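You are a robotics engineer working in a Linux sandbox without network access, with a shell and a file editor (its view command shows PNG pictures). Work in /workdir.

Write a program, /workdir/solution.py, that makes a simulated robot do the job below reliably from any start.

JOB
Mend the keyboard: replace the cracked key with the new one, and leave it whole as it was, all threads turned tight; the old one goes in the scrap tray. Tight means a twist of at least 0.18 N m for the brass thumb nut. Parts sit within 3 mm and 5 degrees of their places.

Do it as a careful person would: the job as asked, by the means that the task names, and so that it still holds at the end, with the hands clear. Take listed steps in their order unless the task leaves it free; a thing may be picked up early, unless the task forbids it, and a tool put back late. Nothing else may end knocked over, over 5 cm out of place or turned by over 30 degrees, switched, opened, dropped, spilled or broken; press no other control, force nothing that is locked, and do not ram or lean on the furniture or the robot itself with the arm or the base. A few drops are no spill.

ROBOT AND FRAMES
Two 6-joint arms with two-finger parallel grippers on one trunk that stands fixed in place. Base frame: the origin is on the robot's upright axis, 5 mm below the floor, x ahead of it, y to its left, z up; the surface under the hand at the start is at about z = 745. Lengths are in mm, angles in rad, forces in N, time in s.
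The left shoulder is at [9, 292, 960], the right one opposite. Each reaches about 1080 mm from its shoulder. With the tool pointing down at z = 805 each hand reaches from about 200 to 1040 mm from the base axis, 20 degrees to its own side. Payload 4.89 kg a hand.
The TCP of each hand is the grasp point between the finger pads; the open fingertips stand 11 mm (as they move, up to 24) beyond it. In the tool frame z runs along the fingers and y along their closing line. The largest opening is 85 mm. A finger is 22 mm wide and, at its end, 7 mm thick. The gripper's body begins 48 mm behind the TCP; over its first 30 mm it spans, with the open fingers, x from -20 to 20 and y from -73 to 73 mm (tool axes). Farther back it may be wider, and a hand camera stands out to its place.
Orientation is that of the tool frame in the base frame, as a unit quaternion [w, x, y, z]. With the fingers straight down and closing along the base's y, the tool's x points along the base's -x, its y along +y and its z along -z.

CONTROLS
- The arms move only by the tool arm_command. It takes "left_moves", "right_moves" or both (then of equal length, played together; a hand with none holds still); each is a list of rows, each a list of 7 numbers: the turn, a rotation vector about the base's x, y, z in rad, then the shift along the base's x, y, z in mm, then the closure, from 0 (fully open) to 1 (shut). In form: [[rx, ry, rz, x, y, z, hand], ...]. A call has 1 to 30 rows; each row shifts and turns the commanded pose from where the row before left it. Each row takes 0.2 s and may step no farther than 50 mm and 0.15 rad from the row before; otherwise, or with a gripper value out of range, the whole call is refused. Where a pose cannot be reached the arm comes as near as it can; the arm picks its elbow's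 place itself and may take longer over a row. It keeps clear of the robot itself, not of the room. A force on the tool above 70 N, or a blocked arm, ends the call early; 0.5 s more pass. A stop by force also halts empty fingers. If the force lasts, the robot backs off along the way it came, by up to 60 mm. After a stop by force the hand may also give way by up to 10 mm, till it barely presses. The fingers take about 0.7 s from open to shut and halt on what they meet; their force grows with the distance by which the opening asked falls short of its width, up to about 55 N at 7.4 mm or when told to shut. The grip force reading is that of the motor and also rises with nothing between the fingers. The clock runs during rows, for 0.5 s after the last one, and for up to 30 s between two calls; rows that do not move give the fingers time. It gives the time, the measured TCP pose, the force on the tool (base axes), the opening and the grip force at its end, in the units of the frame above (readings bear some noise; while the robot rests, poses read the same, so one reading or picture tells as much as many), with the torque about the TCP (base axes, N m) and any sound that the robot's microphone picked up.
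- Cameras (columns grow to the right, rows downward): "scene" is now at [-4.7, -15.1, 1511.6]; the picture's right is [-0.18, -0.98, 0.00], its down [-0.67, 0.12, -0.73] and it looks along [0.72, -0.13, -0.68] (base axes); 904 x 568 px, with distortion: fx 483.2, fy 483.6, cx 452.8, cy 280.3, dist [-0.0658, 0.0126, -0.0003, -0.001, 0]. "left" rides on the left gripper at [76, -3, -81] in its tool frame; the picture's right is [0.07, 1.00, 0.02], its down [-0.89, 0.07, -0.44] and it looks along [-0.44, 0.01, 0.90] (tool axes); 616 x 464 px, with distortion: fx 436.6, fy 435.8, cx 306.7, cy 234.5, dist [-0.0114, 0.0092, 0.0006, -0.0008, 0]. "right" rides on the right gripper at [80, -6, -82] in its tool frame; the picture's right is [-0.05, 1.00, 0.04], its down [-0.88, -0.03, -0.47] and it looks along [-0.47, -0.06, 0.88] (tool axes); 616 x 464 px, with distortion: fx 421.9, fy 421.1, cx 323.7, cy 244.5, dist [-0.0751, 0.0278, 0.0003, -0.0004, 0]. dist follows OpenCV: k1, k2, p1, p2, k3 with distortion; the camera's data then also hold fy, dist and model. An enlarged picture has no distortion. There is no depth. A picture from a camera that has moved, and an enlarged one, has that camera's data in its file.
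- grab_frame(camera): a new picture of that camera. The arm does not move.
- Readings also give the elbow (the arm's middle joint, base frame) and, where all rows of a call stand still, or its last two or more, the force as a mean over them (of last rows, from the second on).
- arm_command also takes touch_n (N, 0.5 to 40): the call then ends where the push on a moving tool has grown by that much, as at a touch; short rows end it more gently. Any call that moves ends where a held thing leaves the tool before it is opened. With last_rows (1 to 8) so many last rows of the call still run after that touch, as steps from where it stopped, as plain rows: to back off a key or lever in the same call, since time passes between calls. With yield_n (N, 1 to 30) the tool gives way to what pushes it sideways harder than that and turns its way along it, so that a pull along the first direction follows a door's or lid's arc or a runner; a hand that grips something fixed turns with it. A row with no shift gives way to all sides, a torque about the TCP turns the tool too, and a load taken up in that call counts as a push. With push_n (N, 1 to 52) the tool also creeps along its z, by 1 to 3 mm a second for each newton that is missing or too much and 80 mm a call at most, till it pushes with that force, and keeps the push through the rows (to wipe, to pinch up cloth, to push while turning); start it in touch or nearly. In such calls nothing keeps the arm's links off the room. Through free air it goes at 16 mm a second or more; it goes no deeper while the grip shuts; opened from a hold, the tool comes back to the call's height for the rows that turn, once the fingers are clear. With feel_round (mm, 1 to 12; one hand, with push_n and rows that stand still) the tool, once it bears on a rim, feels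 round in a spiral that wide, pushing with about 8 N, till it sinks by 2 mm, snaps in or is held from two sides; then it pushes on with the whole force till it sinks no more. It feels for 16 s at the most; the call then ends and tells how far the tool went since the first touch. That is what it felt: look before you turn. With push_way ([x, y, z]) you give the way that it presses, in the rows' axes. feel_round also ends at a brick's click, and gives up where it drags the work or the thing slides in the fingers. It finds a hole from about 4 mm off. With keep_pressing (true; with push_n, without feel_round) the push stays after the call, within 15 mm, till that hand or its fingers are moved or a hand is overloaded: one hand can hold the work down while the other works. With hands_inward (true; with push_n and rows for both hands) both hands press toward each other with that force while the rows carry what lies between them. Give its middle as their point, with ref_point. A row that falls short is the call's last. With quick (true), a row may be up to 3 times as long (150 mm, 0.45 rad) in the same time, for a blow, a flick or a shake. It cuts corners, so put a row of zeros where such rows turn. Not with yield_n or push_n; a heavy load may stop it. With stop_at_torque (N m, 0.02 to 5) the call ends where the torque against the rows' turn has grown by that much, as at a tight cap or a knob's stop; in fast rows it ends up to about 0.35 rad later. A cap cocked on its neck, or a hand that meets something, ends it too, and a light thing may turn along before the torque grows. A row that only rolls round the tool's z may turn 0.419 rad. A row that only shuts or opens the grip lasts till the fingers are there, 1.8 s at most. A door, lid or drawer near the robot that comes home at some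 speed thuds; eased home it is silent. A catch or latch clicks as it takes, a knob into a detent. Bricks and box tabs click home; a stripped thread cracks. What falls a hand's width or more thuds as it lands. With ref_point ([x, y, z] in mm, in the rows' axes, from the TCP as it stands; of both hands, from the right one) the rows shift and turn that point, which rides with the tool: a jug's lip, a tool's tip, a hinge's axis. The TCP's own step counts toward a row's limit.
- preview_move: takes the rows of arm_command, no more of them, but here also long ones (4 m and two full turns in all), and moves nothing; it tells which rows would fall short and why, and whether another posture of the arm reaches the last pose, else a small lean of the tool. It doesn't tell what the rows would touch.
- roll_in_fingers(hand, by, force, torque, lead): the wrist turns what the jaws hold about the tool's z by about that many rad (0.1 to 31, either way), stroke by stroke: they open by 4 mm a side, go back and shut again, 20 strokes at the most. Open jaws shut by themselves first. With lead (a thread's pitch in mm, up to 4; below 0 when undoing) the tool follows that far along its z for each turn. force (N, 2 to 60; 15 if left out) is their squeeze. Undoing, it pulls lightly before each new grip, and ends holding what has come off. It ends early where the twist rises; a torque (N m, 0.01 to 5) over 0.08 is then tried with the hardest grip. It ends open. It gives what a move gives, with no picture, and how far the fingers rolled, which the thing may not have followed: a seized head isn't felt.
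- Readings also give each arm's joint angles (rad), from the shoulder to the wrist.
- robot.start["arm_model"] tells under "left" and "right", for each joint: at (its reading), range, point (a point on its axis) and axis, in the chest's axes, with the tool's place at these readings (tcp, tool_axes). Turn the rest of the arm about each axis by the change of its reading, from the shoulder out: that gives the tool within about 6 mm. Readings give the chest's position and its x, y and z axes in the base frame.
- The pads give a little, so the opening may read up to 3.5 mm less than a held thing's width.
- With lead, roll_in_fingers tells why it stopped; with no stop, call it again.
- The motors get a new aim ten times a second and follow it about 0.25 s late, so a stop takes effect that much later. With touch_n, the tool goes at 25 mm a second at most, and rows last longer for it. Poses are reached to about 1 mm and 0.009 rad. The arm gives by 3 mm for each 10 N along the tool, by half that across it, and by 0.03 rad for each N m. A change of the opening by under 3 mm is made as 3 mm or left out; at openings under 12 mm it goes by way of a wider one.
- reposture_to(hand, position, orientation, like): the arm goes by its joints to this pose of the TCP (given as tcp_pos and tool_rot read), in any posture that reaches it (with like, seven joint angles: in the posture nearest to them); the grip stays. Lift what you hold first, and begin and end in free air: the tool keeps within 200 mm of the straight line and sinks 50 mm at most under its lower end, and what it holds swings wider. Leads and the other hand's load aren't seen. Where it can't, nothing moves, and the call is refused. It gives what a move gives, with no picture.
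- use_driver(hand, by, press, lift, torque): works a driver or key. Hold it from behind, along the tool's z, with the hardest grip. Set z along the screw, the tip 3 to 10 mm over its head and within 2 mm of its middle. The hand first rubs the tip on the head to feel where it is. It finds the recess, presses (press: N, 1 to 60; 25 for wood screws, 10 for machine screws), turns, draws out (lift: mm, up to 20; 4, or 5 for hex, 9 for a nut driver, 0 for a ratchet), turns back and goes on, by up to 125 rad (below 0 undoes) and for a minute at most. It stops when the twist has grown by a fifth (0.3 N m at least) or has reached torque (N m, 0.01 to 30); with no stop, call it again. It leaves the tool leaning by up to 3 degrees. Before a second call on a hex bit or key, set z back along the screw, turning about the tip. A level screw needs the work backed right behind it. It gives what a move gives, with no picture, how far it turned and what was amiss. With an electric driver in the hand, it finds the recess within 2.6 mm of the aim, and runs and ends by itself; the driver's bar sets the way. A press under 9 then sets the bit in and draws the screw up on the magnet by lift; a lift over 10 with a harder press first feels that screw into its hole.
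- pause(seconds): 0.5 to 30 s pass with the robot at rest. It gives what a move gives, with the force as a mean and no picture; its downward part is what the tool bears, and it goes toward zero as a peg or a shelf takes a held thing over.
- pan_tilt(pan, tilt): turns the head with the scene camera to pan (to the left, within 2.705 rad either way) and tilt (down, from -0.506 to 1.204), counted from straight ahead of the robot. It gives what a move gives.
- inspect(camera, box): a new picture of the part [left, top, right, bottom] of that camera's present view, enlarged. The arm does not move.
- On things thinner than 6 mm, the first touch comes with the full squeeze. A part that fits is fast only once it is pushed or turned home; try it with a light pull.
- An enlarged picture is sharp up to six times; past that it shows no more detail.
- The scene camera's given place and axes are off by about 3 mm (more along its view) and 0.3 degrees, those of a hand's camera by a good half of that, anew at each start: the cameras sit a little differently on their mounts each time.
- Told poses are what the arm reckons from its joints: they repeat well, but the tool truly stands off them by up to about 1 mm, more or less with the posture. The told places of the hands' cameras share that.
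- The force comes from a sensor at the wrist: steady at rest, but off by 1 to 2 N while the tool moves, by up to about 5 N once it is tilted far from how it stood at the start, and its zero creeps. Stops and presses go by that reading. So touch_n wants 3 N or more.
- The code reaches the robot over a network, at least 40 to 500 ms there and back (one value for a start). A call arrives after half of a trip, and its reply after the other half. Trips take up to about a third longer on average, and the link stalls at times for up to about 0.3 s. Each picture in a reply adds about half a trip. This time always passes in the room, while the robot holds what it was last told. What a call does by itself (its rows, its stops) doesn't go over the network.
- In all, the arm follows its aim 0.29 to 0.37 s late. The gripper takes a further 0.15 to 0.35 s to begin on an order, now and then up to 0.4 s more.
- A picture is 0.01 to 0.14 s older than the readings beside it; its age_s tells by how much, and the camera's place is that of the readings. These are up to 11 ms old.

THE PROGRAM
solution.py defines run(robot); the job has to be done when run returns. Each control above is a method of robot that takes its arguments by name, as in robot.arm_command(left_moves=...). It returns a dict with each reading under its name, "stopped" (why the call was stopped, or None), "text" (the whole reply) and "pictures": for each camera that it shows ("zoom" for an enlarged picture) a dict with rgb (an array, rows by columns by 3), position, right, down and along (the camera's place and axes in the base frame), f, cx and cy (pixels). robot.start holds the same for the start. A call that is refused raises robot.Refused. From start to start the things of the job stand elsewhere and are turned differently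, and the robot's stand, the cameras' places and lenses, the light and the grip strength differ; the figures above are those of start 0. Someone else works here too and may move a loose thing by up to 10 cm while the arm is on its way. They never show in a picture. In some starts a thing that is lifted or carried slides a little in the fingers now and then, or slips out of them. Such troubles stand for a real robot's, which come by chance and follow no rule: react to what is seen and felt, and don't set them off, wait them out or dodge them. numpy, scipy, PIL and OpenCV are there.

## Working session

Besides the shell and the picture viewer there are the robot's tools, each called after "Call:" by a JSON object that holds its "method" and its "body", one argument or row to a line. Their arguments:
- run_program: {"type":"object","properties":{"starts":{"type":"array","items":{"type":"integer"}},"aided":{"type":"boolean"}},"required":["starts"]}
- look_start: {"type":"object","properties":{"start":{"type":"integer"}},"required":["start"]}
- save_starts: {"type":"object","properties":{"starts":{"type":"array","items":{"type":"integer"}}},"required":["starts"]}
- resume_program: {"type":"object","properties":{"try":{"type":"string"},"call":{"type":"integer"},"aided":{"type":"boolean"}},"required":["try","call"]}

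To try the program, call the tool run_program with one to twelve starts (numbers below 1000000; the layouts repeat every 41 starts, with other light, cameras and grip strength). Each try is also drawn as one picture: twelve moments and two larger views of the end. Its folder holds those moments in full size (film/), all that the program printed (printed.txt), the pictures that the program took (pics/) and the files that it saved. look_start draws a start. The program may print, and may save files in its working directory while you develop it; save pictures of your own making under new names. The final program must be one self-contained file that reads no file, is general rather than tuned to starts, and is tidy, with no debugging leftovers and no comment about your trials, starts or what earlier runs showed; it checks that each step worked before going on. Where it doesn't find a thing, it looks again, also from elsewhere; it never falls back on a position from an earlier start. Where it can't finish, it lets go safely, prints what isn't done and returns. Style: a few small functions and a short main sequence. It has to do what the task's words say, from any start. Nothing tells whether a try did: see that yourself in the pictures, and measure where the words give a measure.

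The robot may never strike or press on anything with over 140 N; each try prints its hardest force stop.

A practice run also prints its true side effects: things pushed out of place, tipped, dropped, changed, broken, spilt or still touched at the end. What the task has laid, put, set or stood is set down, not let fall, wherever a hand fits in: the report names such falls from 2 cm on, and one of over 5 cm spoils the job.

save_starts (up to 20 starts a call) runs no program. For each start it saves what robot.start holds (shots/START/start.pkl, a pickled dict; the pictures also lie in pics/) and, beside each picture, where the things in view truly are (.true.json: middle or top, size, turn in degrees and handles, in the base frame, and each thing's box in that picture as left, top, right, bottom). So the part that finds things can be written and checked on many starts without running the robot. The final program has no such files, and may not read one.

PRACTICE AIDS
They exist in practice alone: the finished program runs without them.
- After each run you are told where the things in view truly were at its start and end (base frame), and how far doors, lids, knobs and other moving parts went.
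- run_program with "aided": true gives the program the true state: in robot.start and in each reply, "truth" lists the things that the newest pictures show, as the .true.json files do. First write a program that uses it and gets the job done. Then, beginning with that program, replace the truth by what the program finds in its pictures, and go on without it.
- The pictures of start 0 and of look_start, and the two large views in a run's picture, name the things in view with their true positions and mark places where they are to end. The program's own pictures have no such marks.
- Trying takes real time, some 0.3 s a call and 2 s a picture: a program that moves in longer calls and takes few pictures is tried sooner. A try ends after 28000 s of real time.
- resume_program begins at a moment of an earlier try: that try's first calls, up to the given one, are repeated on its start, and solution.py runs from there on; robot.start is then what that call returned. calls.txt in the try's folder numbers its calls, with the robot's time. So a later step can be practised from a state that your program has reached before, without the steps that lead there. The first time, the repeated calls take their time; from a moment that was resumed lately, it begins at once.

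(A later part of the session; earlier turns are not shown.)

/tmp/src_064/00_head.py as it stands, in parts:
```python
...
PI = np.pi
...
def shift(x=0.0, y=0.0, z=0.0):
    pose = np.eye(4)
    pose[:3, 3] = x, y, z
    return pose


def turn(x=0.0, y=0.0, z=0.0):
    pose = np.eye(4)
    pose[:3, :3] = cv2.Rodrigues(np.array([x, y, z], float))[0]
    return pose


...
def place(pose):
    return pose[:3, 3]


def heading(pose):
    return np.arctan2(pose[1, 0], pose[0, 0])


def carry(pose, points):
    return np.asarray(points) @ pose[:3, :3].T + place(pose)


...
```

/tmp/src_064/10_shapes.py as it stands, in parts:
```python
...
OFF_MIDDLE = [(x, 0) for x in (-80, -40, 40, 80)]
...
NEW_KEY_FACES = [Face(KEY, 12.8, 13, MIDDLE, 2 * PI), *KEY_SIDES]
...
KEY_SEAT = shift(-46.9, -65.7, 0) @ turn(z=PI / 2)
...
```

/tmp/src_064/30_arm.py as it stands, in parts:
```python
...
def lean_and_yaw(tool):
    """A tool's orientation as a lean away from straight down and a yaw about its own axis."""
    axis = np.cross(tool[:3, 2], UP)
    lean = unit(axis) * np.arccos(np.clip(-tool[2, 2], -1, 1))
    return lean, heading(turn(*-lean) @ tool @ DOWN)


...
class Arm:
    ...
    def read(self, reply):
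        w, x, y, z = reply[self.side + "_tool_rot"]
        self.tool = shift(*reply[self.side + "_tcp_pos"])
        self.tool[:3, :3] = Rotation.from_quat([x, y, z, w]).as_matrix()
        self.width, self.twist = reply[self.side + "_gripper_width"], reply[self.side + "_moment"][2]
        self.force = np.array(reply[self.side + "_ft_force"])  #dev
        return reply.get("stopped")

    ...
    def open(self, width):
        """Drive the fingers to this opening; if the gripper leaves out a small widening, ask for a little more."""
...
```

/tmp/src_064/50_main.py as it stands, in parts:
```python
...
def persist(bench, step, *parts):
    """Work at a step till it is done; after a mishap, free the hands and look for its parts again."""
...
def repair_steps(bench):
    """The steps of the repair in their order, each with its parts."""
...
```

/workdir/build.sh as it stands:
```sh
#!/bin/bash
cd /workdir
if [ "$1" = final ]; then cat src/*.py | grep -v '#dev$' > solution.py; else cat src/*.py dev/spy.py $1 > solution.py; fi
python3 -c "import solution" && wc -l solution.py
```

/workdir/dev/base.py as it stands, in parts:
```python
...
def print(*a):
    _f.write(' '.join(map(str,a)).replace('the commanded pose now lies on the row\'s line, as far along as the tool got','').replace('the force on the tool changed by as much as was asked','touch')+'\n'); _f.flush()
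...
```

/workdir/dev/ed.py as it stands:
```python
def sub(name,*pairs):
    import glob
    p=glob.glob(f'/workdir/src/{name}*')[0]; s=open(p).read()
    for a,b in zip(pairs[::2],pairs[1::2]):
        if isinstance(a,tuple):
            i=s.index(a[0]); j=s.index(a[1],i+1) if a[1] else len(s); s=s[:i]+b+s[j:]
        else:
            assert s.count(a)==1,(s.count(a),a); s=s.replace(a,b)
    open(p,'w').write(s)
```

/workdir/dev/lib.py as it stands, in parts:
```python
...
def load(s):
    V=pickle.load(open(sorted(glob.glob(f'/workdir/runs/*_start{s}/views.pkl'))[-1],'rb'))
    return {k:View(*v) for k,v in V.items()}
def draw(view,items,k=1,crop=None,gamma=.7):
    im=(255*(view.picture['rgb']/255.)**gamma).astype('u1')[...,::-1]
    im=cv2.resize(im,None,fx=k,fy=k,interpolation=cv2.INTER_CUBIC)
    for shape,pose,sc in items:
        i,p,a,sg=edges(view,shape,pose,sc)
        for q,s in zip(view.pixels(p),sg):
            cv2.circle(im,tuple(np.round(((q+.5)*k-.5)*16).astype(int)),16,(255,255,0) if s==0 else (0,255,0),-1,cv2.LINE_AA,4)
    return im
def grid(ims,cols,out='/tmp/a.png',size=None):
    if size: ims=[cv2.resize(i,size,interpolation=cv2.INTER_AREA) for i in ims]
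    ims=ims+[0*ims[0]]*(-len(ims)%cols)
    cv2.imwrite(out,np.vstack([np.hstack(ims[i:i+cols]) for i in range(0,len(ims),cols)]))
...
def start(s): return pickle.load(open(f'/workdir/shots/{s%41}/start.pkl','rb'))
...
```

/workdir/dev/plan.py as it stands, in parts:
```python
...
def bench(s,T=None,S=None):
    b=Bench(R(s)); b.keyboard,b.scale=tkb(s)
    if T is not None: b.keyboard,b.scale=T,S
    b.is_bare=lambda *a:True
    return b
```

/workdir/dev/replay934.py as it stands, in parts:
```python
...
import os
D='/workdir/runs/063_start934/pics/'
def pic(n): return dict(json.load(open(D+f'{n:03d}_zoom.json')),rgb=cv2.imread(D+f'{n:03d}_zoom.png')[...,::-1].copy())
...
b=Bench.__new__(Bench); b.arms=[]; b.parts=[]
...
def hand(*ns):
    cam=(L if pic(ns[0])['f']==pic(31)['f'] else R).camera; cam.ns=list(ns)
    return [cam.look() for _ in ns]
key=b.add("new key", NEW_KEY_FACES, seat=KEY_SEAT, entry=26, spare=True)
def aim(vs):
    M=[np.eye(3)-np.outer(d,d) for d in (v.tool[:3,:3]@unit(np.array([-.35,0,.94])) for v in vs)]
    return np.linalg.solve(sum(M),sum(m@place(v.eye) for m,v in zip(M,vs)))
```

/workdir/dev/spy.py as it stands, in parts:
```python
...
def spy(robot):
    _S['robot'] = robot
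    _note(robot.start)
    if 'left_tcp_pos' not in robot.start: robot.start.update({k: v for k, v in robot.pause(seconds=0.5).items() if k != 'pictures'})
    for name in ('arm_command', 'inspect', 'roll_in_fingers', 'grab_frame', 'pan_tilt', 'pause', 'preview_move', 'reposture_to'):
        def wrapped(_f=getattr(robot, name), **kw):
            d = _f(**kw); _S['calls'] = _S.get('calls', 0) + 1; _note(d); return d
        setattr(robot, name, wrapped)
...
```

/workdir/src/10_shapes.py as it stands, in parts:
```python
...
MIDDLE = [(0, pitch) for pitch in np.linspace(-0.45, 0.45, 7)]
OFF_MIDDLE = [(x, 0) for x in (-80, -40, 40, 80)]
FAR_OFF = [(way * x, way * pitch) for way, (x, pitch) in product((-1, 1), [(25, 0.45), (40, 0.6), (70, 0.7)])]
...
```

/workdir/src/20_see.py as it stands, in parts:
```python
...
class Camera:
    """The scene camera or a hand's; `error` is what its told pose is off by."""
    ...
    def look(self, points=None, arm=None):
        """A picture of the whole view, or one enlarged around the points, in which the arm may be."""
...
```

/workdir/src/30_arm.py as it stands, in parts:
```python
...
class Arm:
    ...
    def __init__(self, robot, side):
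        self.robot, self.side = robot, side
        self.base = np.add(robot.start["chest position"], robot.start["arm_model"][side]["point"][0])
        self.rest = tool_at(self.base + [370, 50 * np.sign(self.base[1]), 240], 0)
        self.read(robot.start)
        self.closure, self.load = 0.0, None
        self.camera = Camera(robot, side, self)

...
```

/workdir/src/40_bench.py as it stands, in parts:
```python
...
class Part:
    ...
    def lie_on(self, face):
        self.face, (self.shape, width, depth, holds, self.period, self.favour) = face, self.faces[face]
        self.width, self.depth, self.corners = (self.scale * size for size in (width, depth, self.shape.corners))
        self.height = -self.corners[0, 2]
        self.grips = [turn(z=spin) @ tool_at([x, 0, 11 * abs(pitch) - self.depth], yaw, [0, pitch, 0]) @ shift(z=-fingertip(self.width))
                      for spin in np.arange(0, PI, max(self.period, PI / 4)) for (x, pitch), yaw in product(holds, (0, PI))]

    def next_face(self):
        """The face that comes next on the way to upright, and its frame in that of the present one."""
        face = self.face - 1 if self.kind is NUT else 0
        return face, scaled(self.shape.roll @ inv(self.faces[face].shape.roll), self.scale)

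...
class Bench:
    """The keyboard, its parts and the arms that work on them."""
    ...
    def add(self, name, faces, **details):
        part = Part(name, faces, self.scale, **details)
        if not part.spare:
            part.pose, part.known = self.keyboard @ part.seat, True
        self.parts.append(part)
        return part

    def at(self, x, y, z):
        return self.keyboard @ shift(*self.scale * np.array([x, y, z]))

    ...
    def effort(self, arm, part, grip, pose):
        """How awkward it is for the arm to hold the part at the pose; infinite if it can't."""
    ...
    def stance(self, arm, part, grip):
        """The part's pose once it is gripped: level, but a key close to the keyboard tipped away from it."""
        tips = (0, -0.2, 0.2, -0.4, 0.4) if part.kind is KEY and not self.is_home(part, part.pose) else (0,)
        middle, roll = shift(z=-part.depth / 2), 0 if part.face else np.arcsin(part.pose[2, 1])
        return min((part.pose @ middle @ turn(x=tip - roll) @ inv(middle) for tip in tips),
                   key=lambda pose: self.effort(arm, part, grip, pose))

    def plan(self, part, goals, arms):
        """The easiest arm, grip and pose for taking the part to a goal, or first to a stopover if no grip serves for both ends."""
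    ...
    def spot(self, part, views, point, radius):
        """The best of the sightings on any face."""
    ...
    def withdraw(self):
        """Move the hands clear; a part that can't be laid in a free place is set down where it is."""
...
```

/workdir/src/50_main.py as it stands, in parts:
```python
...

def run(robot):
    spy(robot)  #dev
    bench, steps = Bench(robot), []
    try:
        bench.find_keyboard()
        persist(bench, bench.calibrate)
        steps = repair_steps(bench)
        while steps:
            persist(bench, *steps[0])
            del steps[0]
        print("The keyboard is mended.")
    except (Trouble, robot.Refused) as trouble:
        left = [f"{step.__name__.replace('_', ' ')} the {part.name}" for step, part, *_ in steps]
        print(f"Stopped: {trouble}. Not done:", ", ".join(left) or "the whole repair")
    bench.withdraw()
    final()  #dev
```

```bash
cd /workdir && sed 's/063_start934/064_start934/; s/cal934/cal934b/g' dev/replay934.py > dev/replay934b.py && cat > /tmp/t1.py <<'E'
exec(open('/workdir/dev/replay934b.py').read())
vs=hand(240,242,245)
p=aim(vs); print('aim',p, place(b.keyboard), b.scale)
key.pose=shift(*p)@turn(z=1.4)
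q,face,pose=b.spot(key,vs,np.r_[p[:2],b.at(0,0,-20)[2,3]],125)
print(q,face,pose)
pickle.dump((q,face,pose),open('/tmp/key934b.pkl','wb'))
key.lie_on(face)
grid([draw(v,[(key.shape,pose,b.scale)]) for v in vs],3)
E
python3 /tmp/t1.py; cat dev/plan.py | head -40; cat dev/drops.py | head -60
```

```text
calibrate right 6 [ 776.76 -162.73  798.12] 1.3676414083925938 1.070903177751558 0.6227118067990661 [ 0.7   0.11  0.61  0.54  2.42 -2.85]
calibrate left 6 [ 777.23 -162.83  797.56] 1.3667370152952287 1.070903177751558 0.5752299762612925 [1.13 1.59 2.05 0.98 0.7  0.61]
scene error [ 0.01  0.4   0.92 -1.28 -0.54 -1.99]
aim [1007.31    9.08  782.13] [ 776.76 -162.73  798.12] 1.070903177751558
spotted new key 3 face 1 [ 196.69 -173.46   -0.13] 2.708343838435466 0.19 0.53 0.35 
white side 1
0.532890724461084 1 [[ -0.59   0.81   0.02 986.34]
 [ -0.8   -0.59   0.13  -5.08]
 [  0.11   0.06   0.99 797.99]
 [  0.     0.     0.     1.  ]]
exec(open('/workdir/dev/lib.py').read())
class R:
    def __init__(s,n): s.start=start(n)
    def grab_frame(s,camera): return s.start
def bench(s,T=None,S=None):
    b=Bench(R(s)); b.keyboard,b.scale=tkb(s)
    if T is not None: b.keyboard,b.scale=T,S
    b.is_bare=lambda *a:True
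    return b
# ---- development only: let go of held parts now and then, to exercise the recovery
SEED = 2
_D = dict(rng=None, todo=None, n=0, bench=None)
_take, _send = Bench.take, Arm.send
def _take2(self, arm, part, grip):
    if _D['rng'] is None: _D['rng'] = np.random.default_rng(SEED * 1000 + int(abs(self.robot.start['left_tcp_pos'][0]) * 10) % 1000)
    r = _D['rng']; _D['bench'] = self; _D['todo'] = None
    if r.random() < (0.5 if part.kind is NUT else 0.12) and _D["n"] < 3 and _D.get("last") is not part:
        _D["last"] = part
        _D['todo'] = ('lift', r.uniform(15, 65)) if r.random() < 0.1 else ('carry', r.uniform(0, 1))
    return _take(self, arm, part, grip)
def _send2(self, steps, **options):
    steps = list(steps); todo = _D['todo']
    if self.load and todo and len(steps) > 1:
        path = np.cumsum(np.array(steps)[:, 3:], axis=0); k = None
        if todo[0] == 'lift' and options.get('touch_n') == 15: k = min(np.searchsorted(path[:, 2], todo[1]), len(steps) - 1)
        if todo[0] == 'carry' and not options and norm(path[-1, :2]) > 30:
            b = _D['bench']; P = carry(inv(b.keyboard), place(self.tool @ self.load.hold) + path)
            ok = np.flatnonzero((abs(P[:, 0]) < 135) & (P[:, 1] > -250) & (P[:, 1] < 100))
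            k = ok[int(todo[1] * len(ok))] if len(ok) else int(todo[1] * len(steps))
        if k is not None:
            _D['todo'] = None; _D['n'] += 1
            c = float(np.clip(1 - (self.load.width + 6) / 85, 0, 1))
            rows = [[*map(float, s), self.closure] for s in steps[:k + 1]] + [[0] * 6 + [c]] * 5 + [[0] * 6 + [1.0]] * 2
            for first in range(0, len(rows), 30): self.read(self.robot.arm_command(**{self.side + "_moves": rows[first:first + 30]}))
            log('!! DROP', self.load.name, todo, place(inv(_D['bench'].keyboard) @ self.tool @ self.load.hold), self.width)
            if self.width < self.load.width - 5: return _send(self, [np.zeros(6)])
            return _send(self, steps[k + 1:], **options)
    return _send(self, steps, **options)
Bench.take, Arm.send = _take2, _send2
_locate = Bench.locate
def _locate2(self, part):
    if _D.get('lost', 0) >= 1: raise self.robot.Refused('lost')
    try: _locate(self, part)
    except Trouble as t:
        _D['lost'] = _D.get('lost', 0) + ('not found' in str(t)); raise
Bench.locate = _locate2
```

View /tmp/a.png

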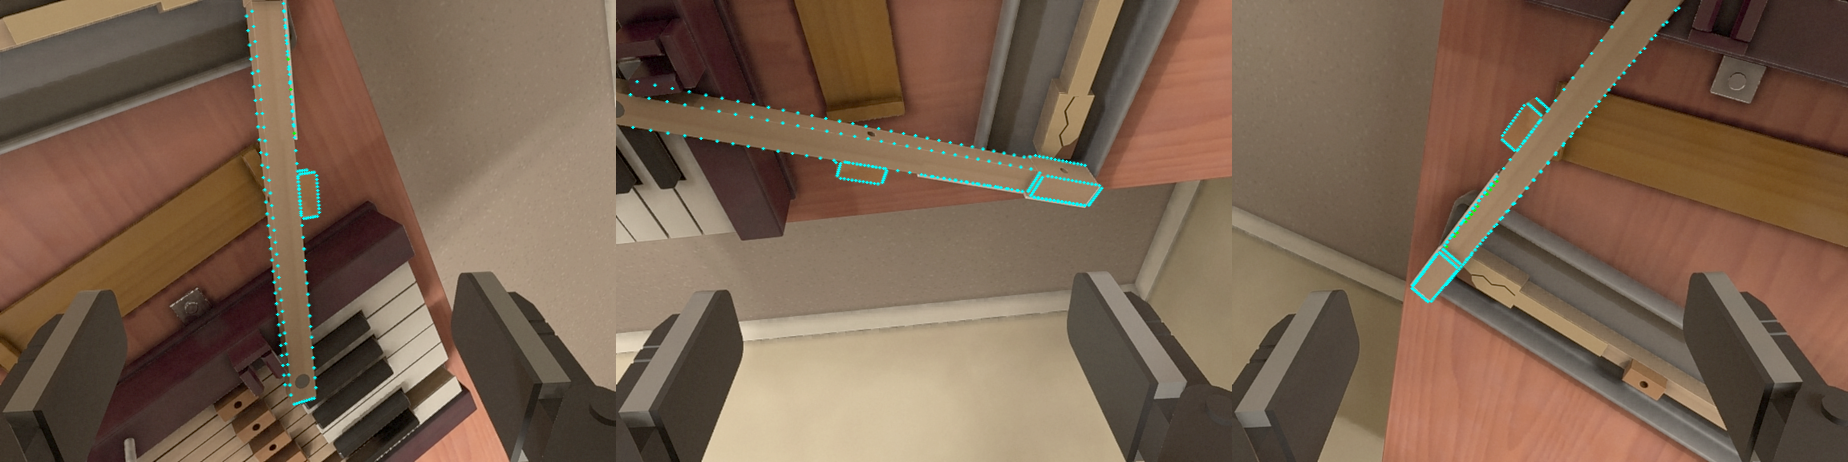

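```bash
cd /workdir && cat > /tmp/t2.py <<'E'
exec(open('/workdir/dev/plan.py').read())
T,S,*_=pickle.load(open('/tmp/cal934b.pkl','rb'))
q,face,pose=pickle.load(open('/tmp/key934b.pkl','rb'))
b=bench(934,T,S)
holds=[(way*x,way*p) for way,x,p in product((-1,1),(40,80),(0,0.25,0.5))]
OFF_MIDDLE[:]=holds
key=b.add("new key", NEW_KEY_FACES, seat=KEY_SEAT, entry=26, spare=True)
key.lie_on(face); key.pose=pose; key.known=True
f,frame=key.next_face()
for arm in b.arms:
    meeting = shift(480, 0, b.at(0, 0, 260)[2, 3]) @ turn(z=0.6) @ turn(x=np.sign(arm.base[1]) * PI / 4)
    goals = [g for g in (meeting @ about @ inv(frame) for about in key.turns) if g[2,2]>0]
    for (h,yaw),g in zip(product(holds,(0,1)),key.grips):
        st=b.stance(arm,key,g)
        print(arm.side,h,yaw,'start %.0f'%b.effort(arm,key,g,st),'lean',lean_and_yaw(st@g)[0],'goal',['%.0f'%b.effort(arm,key,g,x) for x in goals], 'hand at',carry(g,[0,0,-100]))
E
python3 /tmp/t2.py
```

```text
left (-40, 0) 0 start inf lean [-0.13  0.02  0.  ] goal ['61'] hand at [-40.     0.   111.36]
left (-40, 0) 1 start inf lean [-0.13  0.02  0.  ] goal ['60'] hand at [-40.    -0.   111.36]
left (-40, -0.25) 0 start inf lean [-0.33  0.17  0.  ] goal ['62'] hand at [-70.73   0.   110.25]
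left (-40, -0.25) 1 start inf lean [-0.33  0.17  0.  ] goal ['60'] hand at [-70.73  -0.   110.25]
left (-40, -0.5) 0 start inf lean [-0.53  0.32  0.  ] goal ['67'] hand at [-99.55   0.   101.65]
left (-40, -0.5) 1 start inf lean [-0.53  0.32  0.  ] goal ['65'] hand at [-99.55  -0.   101.65]
left (-80, 0) 0 start inf lean [-0.13  0.02  0.  ] goal ['68'] hand at [-80.     0.   111.36]
left (-80, 0) 1 start inf lean [-0.13  0.02  0.  ] goal ['67'] hand at [-80.    -0.   111.36]
left (-80, -0.25) 0 start inf lean [-0.33  0.17  0.  ] goal ['69'] hand at [-110.73    0.    110.25]
left (-80, -0.25) 1 start inf lean [-0.33  0.17  0.  ] goal ['67'] hand at [-110.73   -0.    110.25]
left (-80, -0.5) 0 start inf lean [-0.53  0.32  0.  ] goal ['74'] hand at [-139.55    0.    101.65]
left (-80, -0.5) 1 start inf lean [-0.53  0.32  0.  ] goal ['72'] hand at [-139.55   -0.    101.65]
left (40, 0) 0 start inf lean [-0.13  0.02  0.  ] goal ['61'] hand at [ 40.     0.   111.36]
left (40, 0) 1 start inf lean [-0.13  0.02  0.  ] goal ['60'] hand at [ 40.    -0.   111.36]
left (40, 0.25) 0 start inf lean [ 0.07 -0.13  0.  ] goal ['61'] hand at [ 70.73   0.   110.25]
left (40, 0.25) 1 start inf lean [ 0.07 -0.13  0.  ] goal ['61'] hand at [ 70.73  -0.   110.25]
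left (40, 0.5) 0 start inf lean [ 0.28 -0.28  0.  ] goal ['66'] hand at [ 99.55   0.   101.65]
left (40, 0.5) 1 start inf lean [ 0.28 -0.28  0.  ] goal ['66'] hand at [ 99.55  -0.   101.65]
left (80, 0) 0 start inf lean [-0.13  0.02  0.  ] goal ['67'] hand at [ 80.     0.   111.36]
left (80, 0) 1 start inf lean [-0.13  0.02  0.  ] goal ['66'] hand at [ 80.    -0.   111.36]
left (80, 0.25) 0 start 858 lean [-0.14 -0.45  0.  ] goal ['68'] hand at [110.73   0.   110.25]
left (80, 0.25) 1 start 857 lean [-0.14 -0.45  0.  ] goal ['67'] hand at [110.73  -0.   110.25]
left (80, 0.5) 0 start inf lean [ 0.28 -0.28  0.  ] goal ['72'] hand at [139.55   0.   101.65]
left (80, 0.5) 1 start inf lean [ 0.28 -0.28  0.  ] goal ['73'] hand at [139.55  -0.   101.65]
right (-40, 0) 0 start inf lean [-0.13  0.02  0.  ] goal ['59'] hand at [-40.     0.   111.36]
right (-40, 0) 1 start inf lean [-0.13  0.02  0.  ] goal ['61'] hand at [-40.    -0.   111.36]
right (-40, -0.25) 0 start inf lean [-0.33  0.17  0.  ] goal ['59'] hand at [-70.73   0.   110.25]
right (-40, -0.25) 1 start inf lean [-0.33  0.17  0.  ] goal ['inf'] hand at [-70.73  -0.   110.25]
right (-40, -0.5) 0 start inf lean [-0.53  0.32  0.  ] goal ['64'] hand at [-99.55   0.   101.65]
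right (-40, -0.5) 1 start inf lean [-0.53  0.32  0.  ] goal ['inf'] hand at [-99.55  -0.   101.65]
right (-80, 0) 0 start inf lean [-0.13  0.02  0.  ] goal ['65'] hand at [-80.     0.   111.36]
right (-80, 0) 1 start inf lean [-0.13  0.02  0.  ] goal ['67'] hand at [-80.    -0.   111.36]
right (-80, -0.25) 0 start inf lean [-0.33  0.17  0.  ] goal ['65'] hand at [-110.73    0.    110.25]
right (-80, -0.25) 1 start inf lean [-0.33  0.17  0.  ] goal ['68'] hand at [-110.73   -0.    110.25]
right (-80, -0.5) 0 start inf lean [-0.53  0.32  0.  ] goal ['70'] hand at [-139.55    0.    101.65]
right (-80, -0.5) 1 start inf lean [-0.53  0.32  0.  ] goal ['inf'] hand at [-139.55   -0.    101.65]
right (40, 0) 0 start inf lean [-0.13  0.02  0.  ] goal ['60'] hand at [ 40.     0.   111.36]
right (40, 0) 1 start inf lean [-0.13  0.02  0.  ] goal ['inf'] hand at [ 40.    -0.   111.36]
right (40, 0.25) 0 start 454 lean [-0.14 -0.45  0.  ] goal ['61'] hand at [ 70.73   0.   110.25]
right (40, 0.25) 1 start 452 lean [-0.14 -0.45  0.  ] goal ['64'] hand at [ 70.73  -0.   110.25]
right (40, 0.5) 0 start 62 lean [ 0.18 -0.42  0.  ] goal ['67'] hand at [ 99.55   0.   101.65]
right (40, 0.5) 1 start 61 lean [ 0.18 -0.42  0.  ] goal ['69'] hand at [ 99.55  -0.   101.65]
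right (80, 0) 0 start inf lean [-0.13  0.02  0.  ] goal ['68'] hand at [ 80.     0.   111.36]
right (80, 0) 1 start inf lean [-0.13  0.02  0.  ] goal ['inf'] hand at [ 80.    -0.   111.36]
right (80, 0.25) 0 start 125 lean [-0.04 -0.29  0.  ] goal ['69'] hand at [110.73   0.   110.25]
right (80, 0.25) 1 start 124 lean [-0.04 -0.29  0.  ] goal ['71'] hand at [110.73  -0.   110.25]
right (80, 0.5) 0 start 57 lean [ 0.28 -0.28  0.  ] goal ['74'] hand at [139.55   0.   101.65]
right (80, 0.5) 1 start 55 lean [ 0.28 -0.28  0.  ] goal ['76'] hand at [139.55  -0.   101.65]
```

```bash
cd /workdir && python3 - <<'E'
exec(open('dev/ed.py').read())
sub('10',"OFF_MIDDLE = [(x, 0) for x in (-80, -40, 40, 80)]","OFF_MIDDLE = [(way * x, way * pitch) for way, x, pitch in product((-1, 1), (40, 80), (0, 0.25, 0.5))]")
import pickle,numpy as np
T,S,L,R,C=pickle.load(open('/tmp/cal934b.pkl','rb'))
st=pickle.load(open(f'shots/{934%41}/start.pkl','rb'))
am={s:{'point':[list(map(float,st['arm_model'][s]['point'][0]))]} for s in ('left','right')}
open('dev/resume934.py','w').write(f'''
def run(robot):
    spy(robot)
    robot.start.setdefault("arm_model", {am})
    b = Bench(robot)
    b.keyboard, b.scale = np.array({T.tolist()}), {S}
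    b.seen = b.keyboard
    b.scene = Camera(robot, "scene")
    b.arms[0].camera.error, b.arms[1].camera.error, b.scene.error = np.array({[L.tolist(),R.tolist(),C.tolist()]})
    b.overview = b.scene.look()
    steps = repair_steps(b)
    for part, c in zip(b.parts, ([681,-523,758],[745,-353,741],[797,-397,741],[727,-592,740])):
        part.pose = shift(*c) @ turn(z=heading(b.keyboard)) @ shift(z=part.height / 2); part.screwed = False
    b.parts[4].known = False
    b.parts[5].pose = shift(1000, 5, 790) @ turn(z=1.4)
    try:
        persist(b, *steps[5])
        print("key is on")
    except Trouble as t:
        print("stopped", t)
    b.withdraw()
''')
E
./build.sh dev/resume934.py
```

```text
1291 solution.py
```

Call:
{"method": "resume_program", "body": {
  "try": "064_start934",
  "call": 211
}}

```text
start 934: the program ran to its end; ended at 1185 s after 61 calls; force stops 0; side effects: none; picture: runs/065_start934/film.png
truly, at the start (base frame, mm): c piano key middle [840.0, -252.0, 782.0], turned 78.0 degrees; c sharp piano key middle [815.0, -237.0, 782.0], turned 78.0 degrees; new key middle [896.0, 4.0, 762.0], turned -96.0 degrees; d sharp piano key middle [821.0, -208.0, 782.0], turned 78.0 degrees; e piano key middle [850.0, -203.0, 782.0], turned 78.0 degrees; f piano key middle [855.0, -179.0, 782.0], turned 78.0 degrees; f sharp piano key middle [830.0, -165.0, 782.0], turned 78.0 degrees; g piano key middle [860.0, -154.0, 782.0], turned 78.0 degrees; g sharp piano key middle [836.0, -137.0, 782.0], turned 78.0 degrees; a piano key middle [865.0, -130.0, 782.0], turned 78.0 degrees; a sharp piano key middle [841.0, -109.0, 782.0], turned 78.0 degrees; b piano key middle [870.0, -105.0, 782.0], turned 78.0 degrees; key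 stop rail middle [776.0, -163.0, 797.0], turned 78.0 degrees; name board middle [874.0, -183.0, 815.0], turned 78.0 degrees; brass thumb nut middle [755.0, -267.0, 811.0], turned 78.0 degrees; brass thumb nut middle [797.0, -59.0, 811.0], turned 78.0 degrees
truly, at the end (base frame, mm): c piano key middle [840.0, -252.0, 782.0], turned 78.0 degrees; c sharp piano key middle [815.0, -237.0, 782.0], turned 78.0 degrees; new key middle [845.0, -227.0, 782.0], turned 78.0 degrees; d sharp piano key middle [821.0, -207.0, 782.0], turned 78.0 degrees; e piano key middle [850.0, -203.0, 782.0], turned 78.0 degrees; f piano key middle [855.0, -178.0, 782.0], turned 78.0 degrees; f sharp piano key middle [830.0, -164.0, 782.0], turned 79.0 degrees; g piano key middle [860.0, -154.0, 782.0], turned 78.0 degrees; g sharp piano key middle [836.0, -137.0, 782.0], turned 78.0 degrees; a piano key middle [865.0, -130.0, 782.0], turned 78.0 degrees; a sharp piano key middle [841.0, -109.0, 782.0], turned 78.0 degrees; b piano key middle [870.0, -105.0, 782.0], turned 79.0 degrees; key stop rail middle [727.0, -592.0, 740.0], turned 78.0 degrees; name board middle [681.0, -523.0, 758.0], turned 79.0 degrees; brass thumb nut middle [745.0, -353.0, 741.0], turned -117.0 degrees; brass thumb nut middle [797.0, -397.0, 741.0], turned -102.0 degrees
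key is on
```

```bash
cd /workdir && cut -c1-190 runs/065_start934/log.txt | grep -v ' open '
```

```text
   5  1019 travel left [938.2  53.2 974.4] lift 0 miss [-1.  -1.2  1.6  0.2 -0.3 -0.4] None
   7  1024 travel left [912.3  30.7 968.8] lift 0 miss [ 4.8 -3.1 -4.6  0.6 -0.7  1. ] None
   9  1028 travel left [921.9  -2.2 974.4] lift 0 miss [-2.9 -4.6  0.2  0.1  1.6 -0.1] None
  10  1028 spotted new key 3 face 1 [ 196.9 -173.7   -0.4] 2.708 0.19 0.54 0.33 
  10  1028 white side 1
  10  1028 == bring new key right lean [ 0.3  0.9 -0. ] at [51.6  0.  13.9] to [ 85.1 308.6 267.4]
  11  1063 travel left [ 430.   470.  1199.9] lift 0 miss [-4.  -2.   6.   0.5 -1.5 -1. ] None
  12  1068 travel right [953.2 -42.  874.4] lift 0 miss [-4.3  2.7 -3.9 -1.  -0.2 -1.4] None
  15  1070 look [0.  0.  0.1 0.7 0.7 0. ] [0.8 0.4 0. ]
  15  1070 confirm 2 new key 0.420 moved [ 0.  -0.  -1.5  0.3 -0.3 -0.2] 
  18  1077 lower 0.500 [ 0.  -0.1  1.5] 27.600
  19  1079 grip new key 19.100 19.276
  22  1092 travel right [ 540.1    3.6 1075.7] lift 100 miss [-0.   1.  -1.7  0.2  0.9  1.6] None
  29  1113 travel right [ 430.  -470.  1199.9] lift 0 miss [ 4.   0.   0.  -1.2 -0.7 -0.4] None
  31  1122 travel left [ 737.1 -116.3  875. ] lift 180 miss [ 4.7  3.8  3.4 -0.   0.3 -0.9] None
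  32  1126 lower 9.200 [0.  0.5 0.8] 13.600
  36  1130 look [ 0.   0.   0.3 -0.5 -0.2 -0. ] [ 0.  -0.3  0. ]
  36  1130 confirm 2 new key 0.550 moved [ 7.8  0.2 -1.4 -1.8  0.7 -0.2] 
  36  1130 == bring new key right lean [-0. -0.  0.] at [ 0.  -0.  10.4] to [-50.2 -70.4   0. ]
  37  1136 travel left [ 430.   470.  1199.9] lift 40 miss [-4.  -4.  -4.  -0.3  0.4 -0.5] None
  38  1140 travel right [ 738.2 -114.7  874.4] lift 0 miss [ 1.1 -1.5 -3.7 -0.3 -0.5 -0.7] None
  41  1142 look [ 0.   0.  -0.4 -0.3  0.5  0.4] [ 0.8 -0.5  0. ]
  41  1142 confirm 2 new key 0.490 moved [ 0.   0.   1.4  0.2 -0.1  0.6] 
  44  1148 lower -0.100 [-0.1 -0.1  0.4] 22.100
  45  1150 grip new key 13.600 13.708
  47  1157 travel right [ 835.5 -226.1  874.8] lift 0 miss [ 1.4 -6.2  6.8  0.1  0.2 -0.3] None
  49  1157 look [ 0.   0.  -1.1  0.3 -0.4  0.8] [-0.2 -0.5  0. ]
  49  1157 confirm 2 new key 0.670 moved [-0.8  5.6 -0.2 -0.1 -0.1  0.1] 
  52  1162 aligned [ 0.3  0.3 -2.3  0.6  1.  64.9] 
  53  1166 lower 22.700 [ 1.1 -0.5 -1.1] 13.600
  56  1175 lower 4.000 [ 0.4 -0.2  1. ] 13.600
  60  1180 look [ 0.   0.  -1.9  0.3 -0.5  0.8] [-0.1 -0.5  0. ]
  60  1180 confirm 2 new key 0.700 moved [ 8.1 16.6 -2.5  0.4 -0.5  1.2] 
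  60  1180 mounted new key [ 8.1 16.6 -0.7  0.1 -0.1  0.4]
  61  1185 travel right [ 430.  -470.  1199.9] lift 0 miss [-2.  -4.  -0.  -0.2  0.2  0.1] None
```

View /workdir/runs/065_start934/film.png

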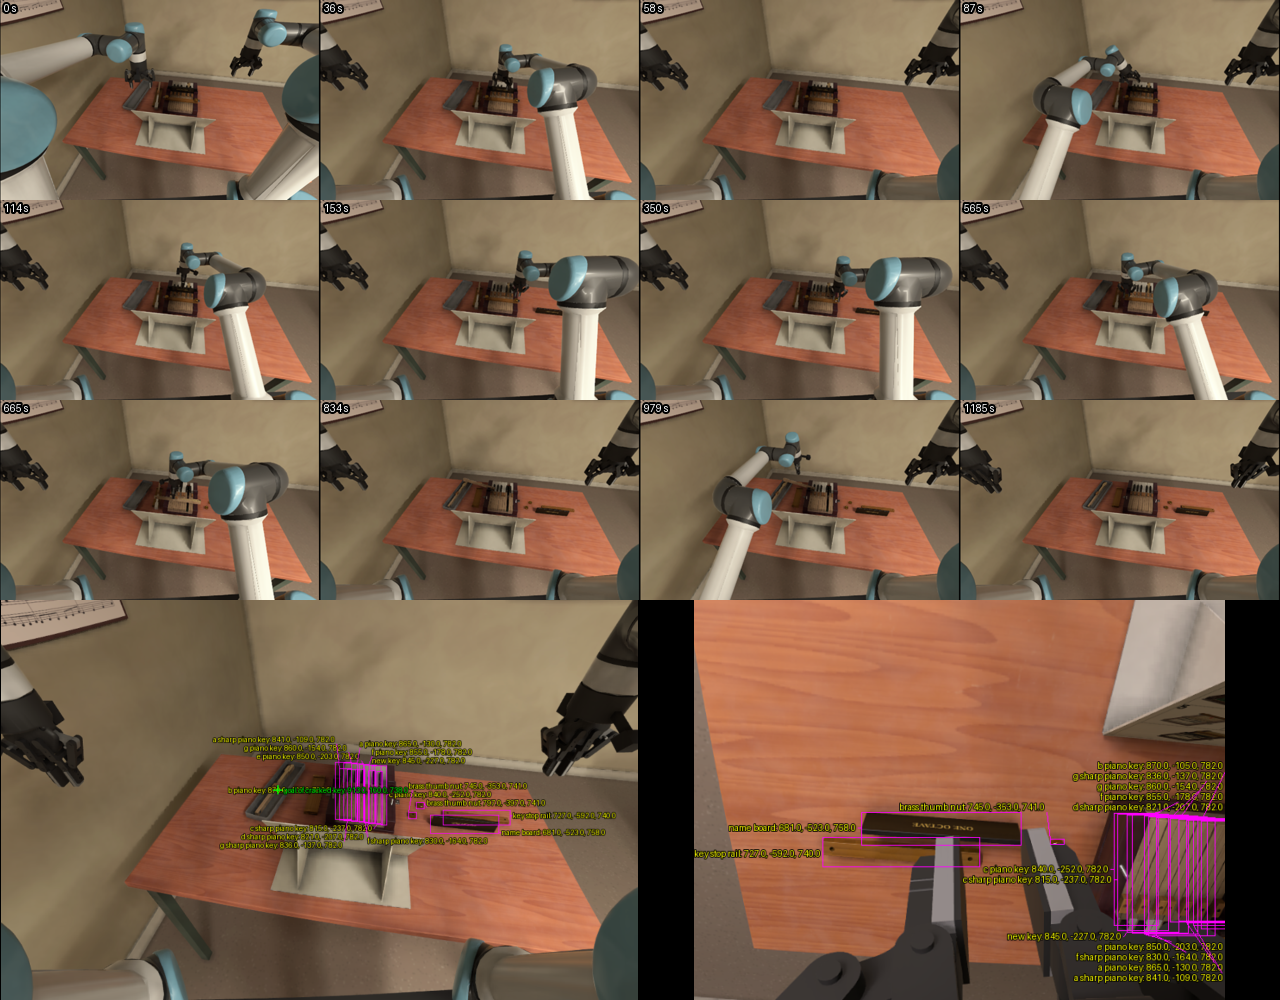

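```bash
cd /workdir && ./build.sh final && md5sum solution.py && cp solution.py /tmp/solution_066.py && rm -rf /tmp/src_066 && cp -r src /tmp/src_066 && grep -nE 'log\(|keep\(|spy|truth|open\(.*\.pkl|#dev' solution.py; python3 -m pyflakes solution.py 2>&1 | head
```

```text
1187 solution.py
fda42a7749c03e38050e9a3725b76744  solution.py
238:        self.image = np.log(cv2.GaussianBlur(picture["rgb"].astype(np.float32), (0, 0), 0.8) + 30)
python3.13: No module named pyflakes
```

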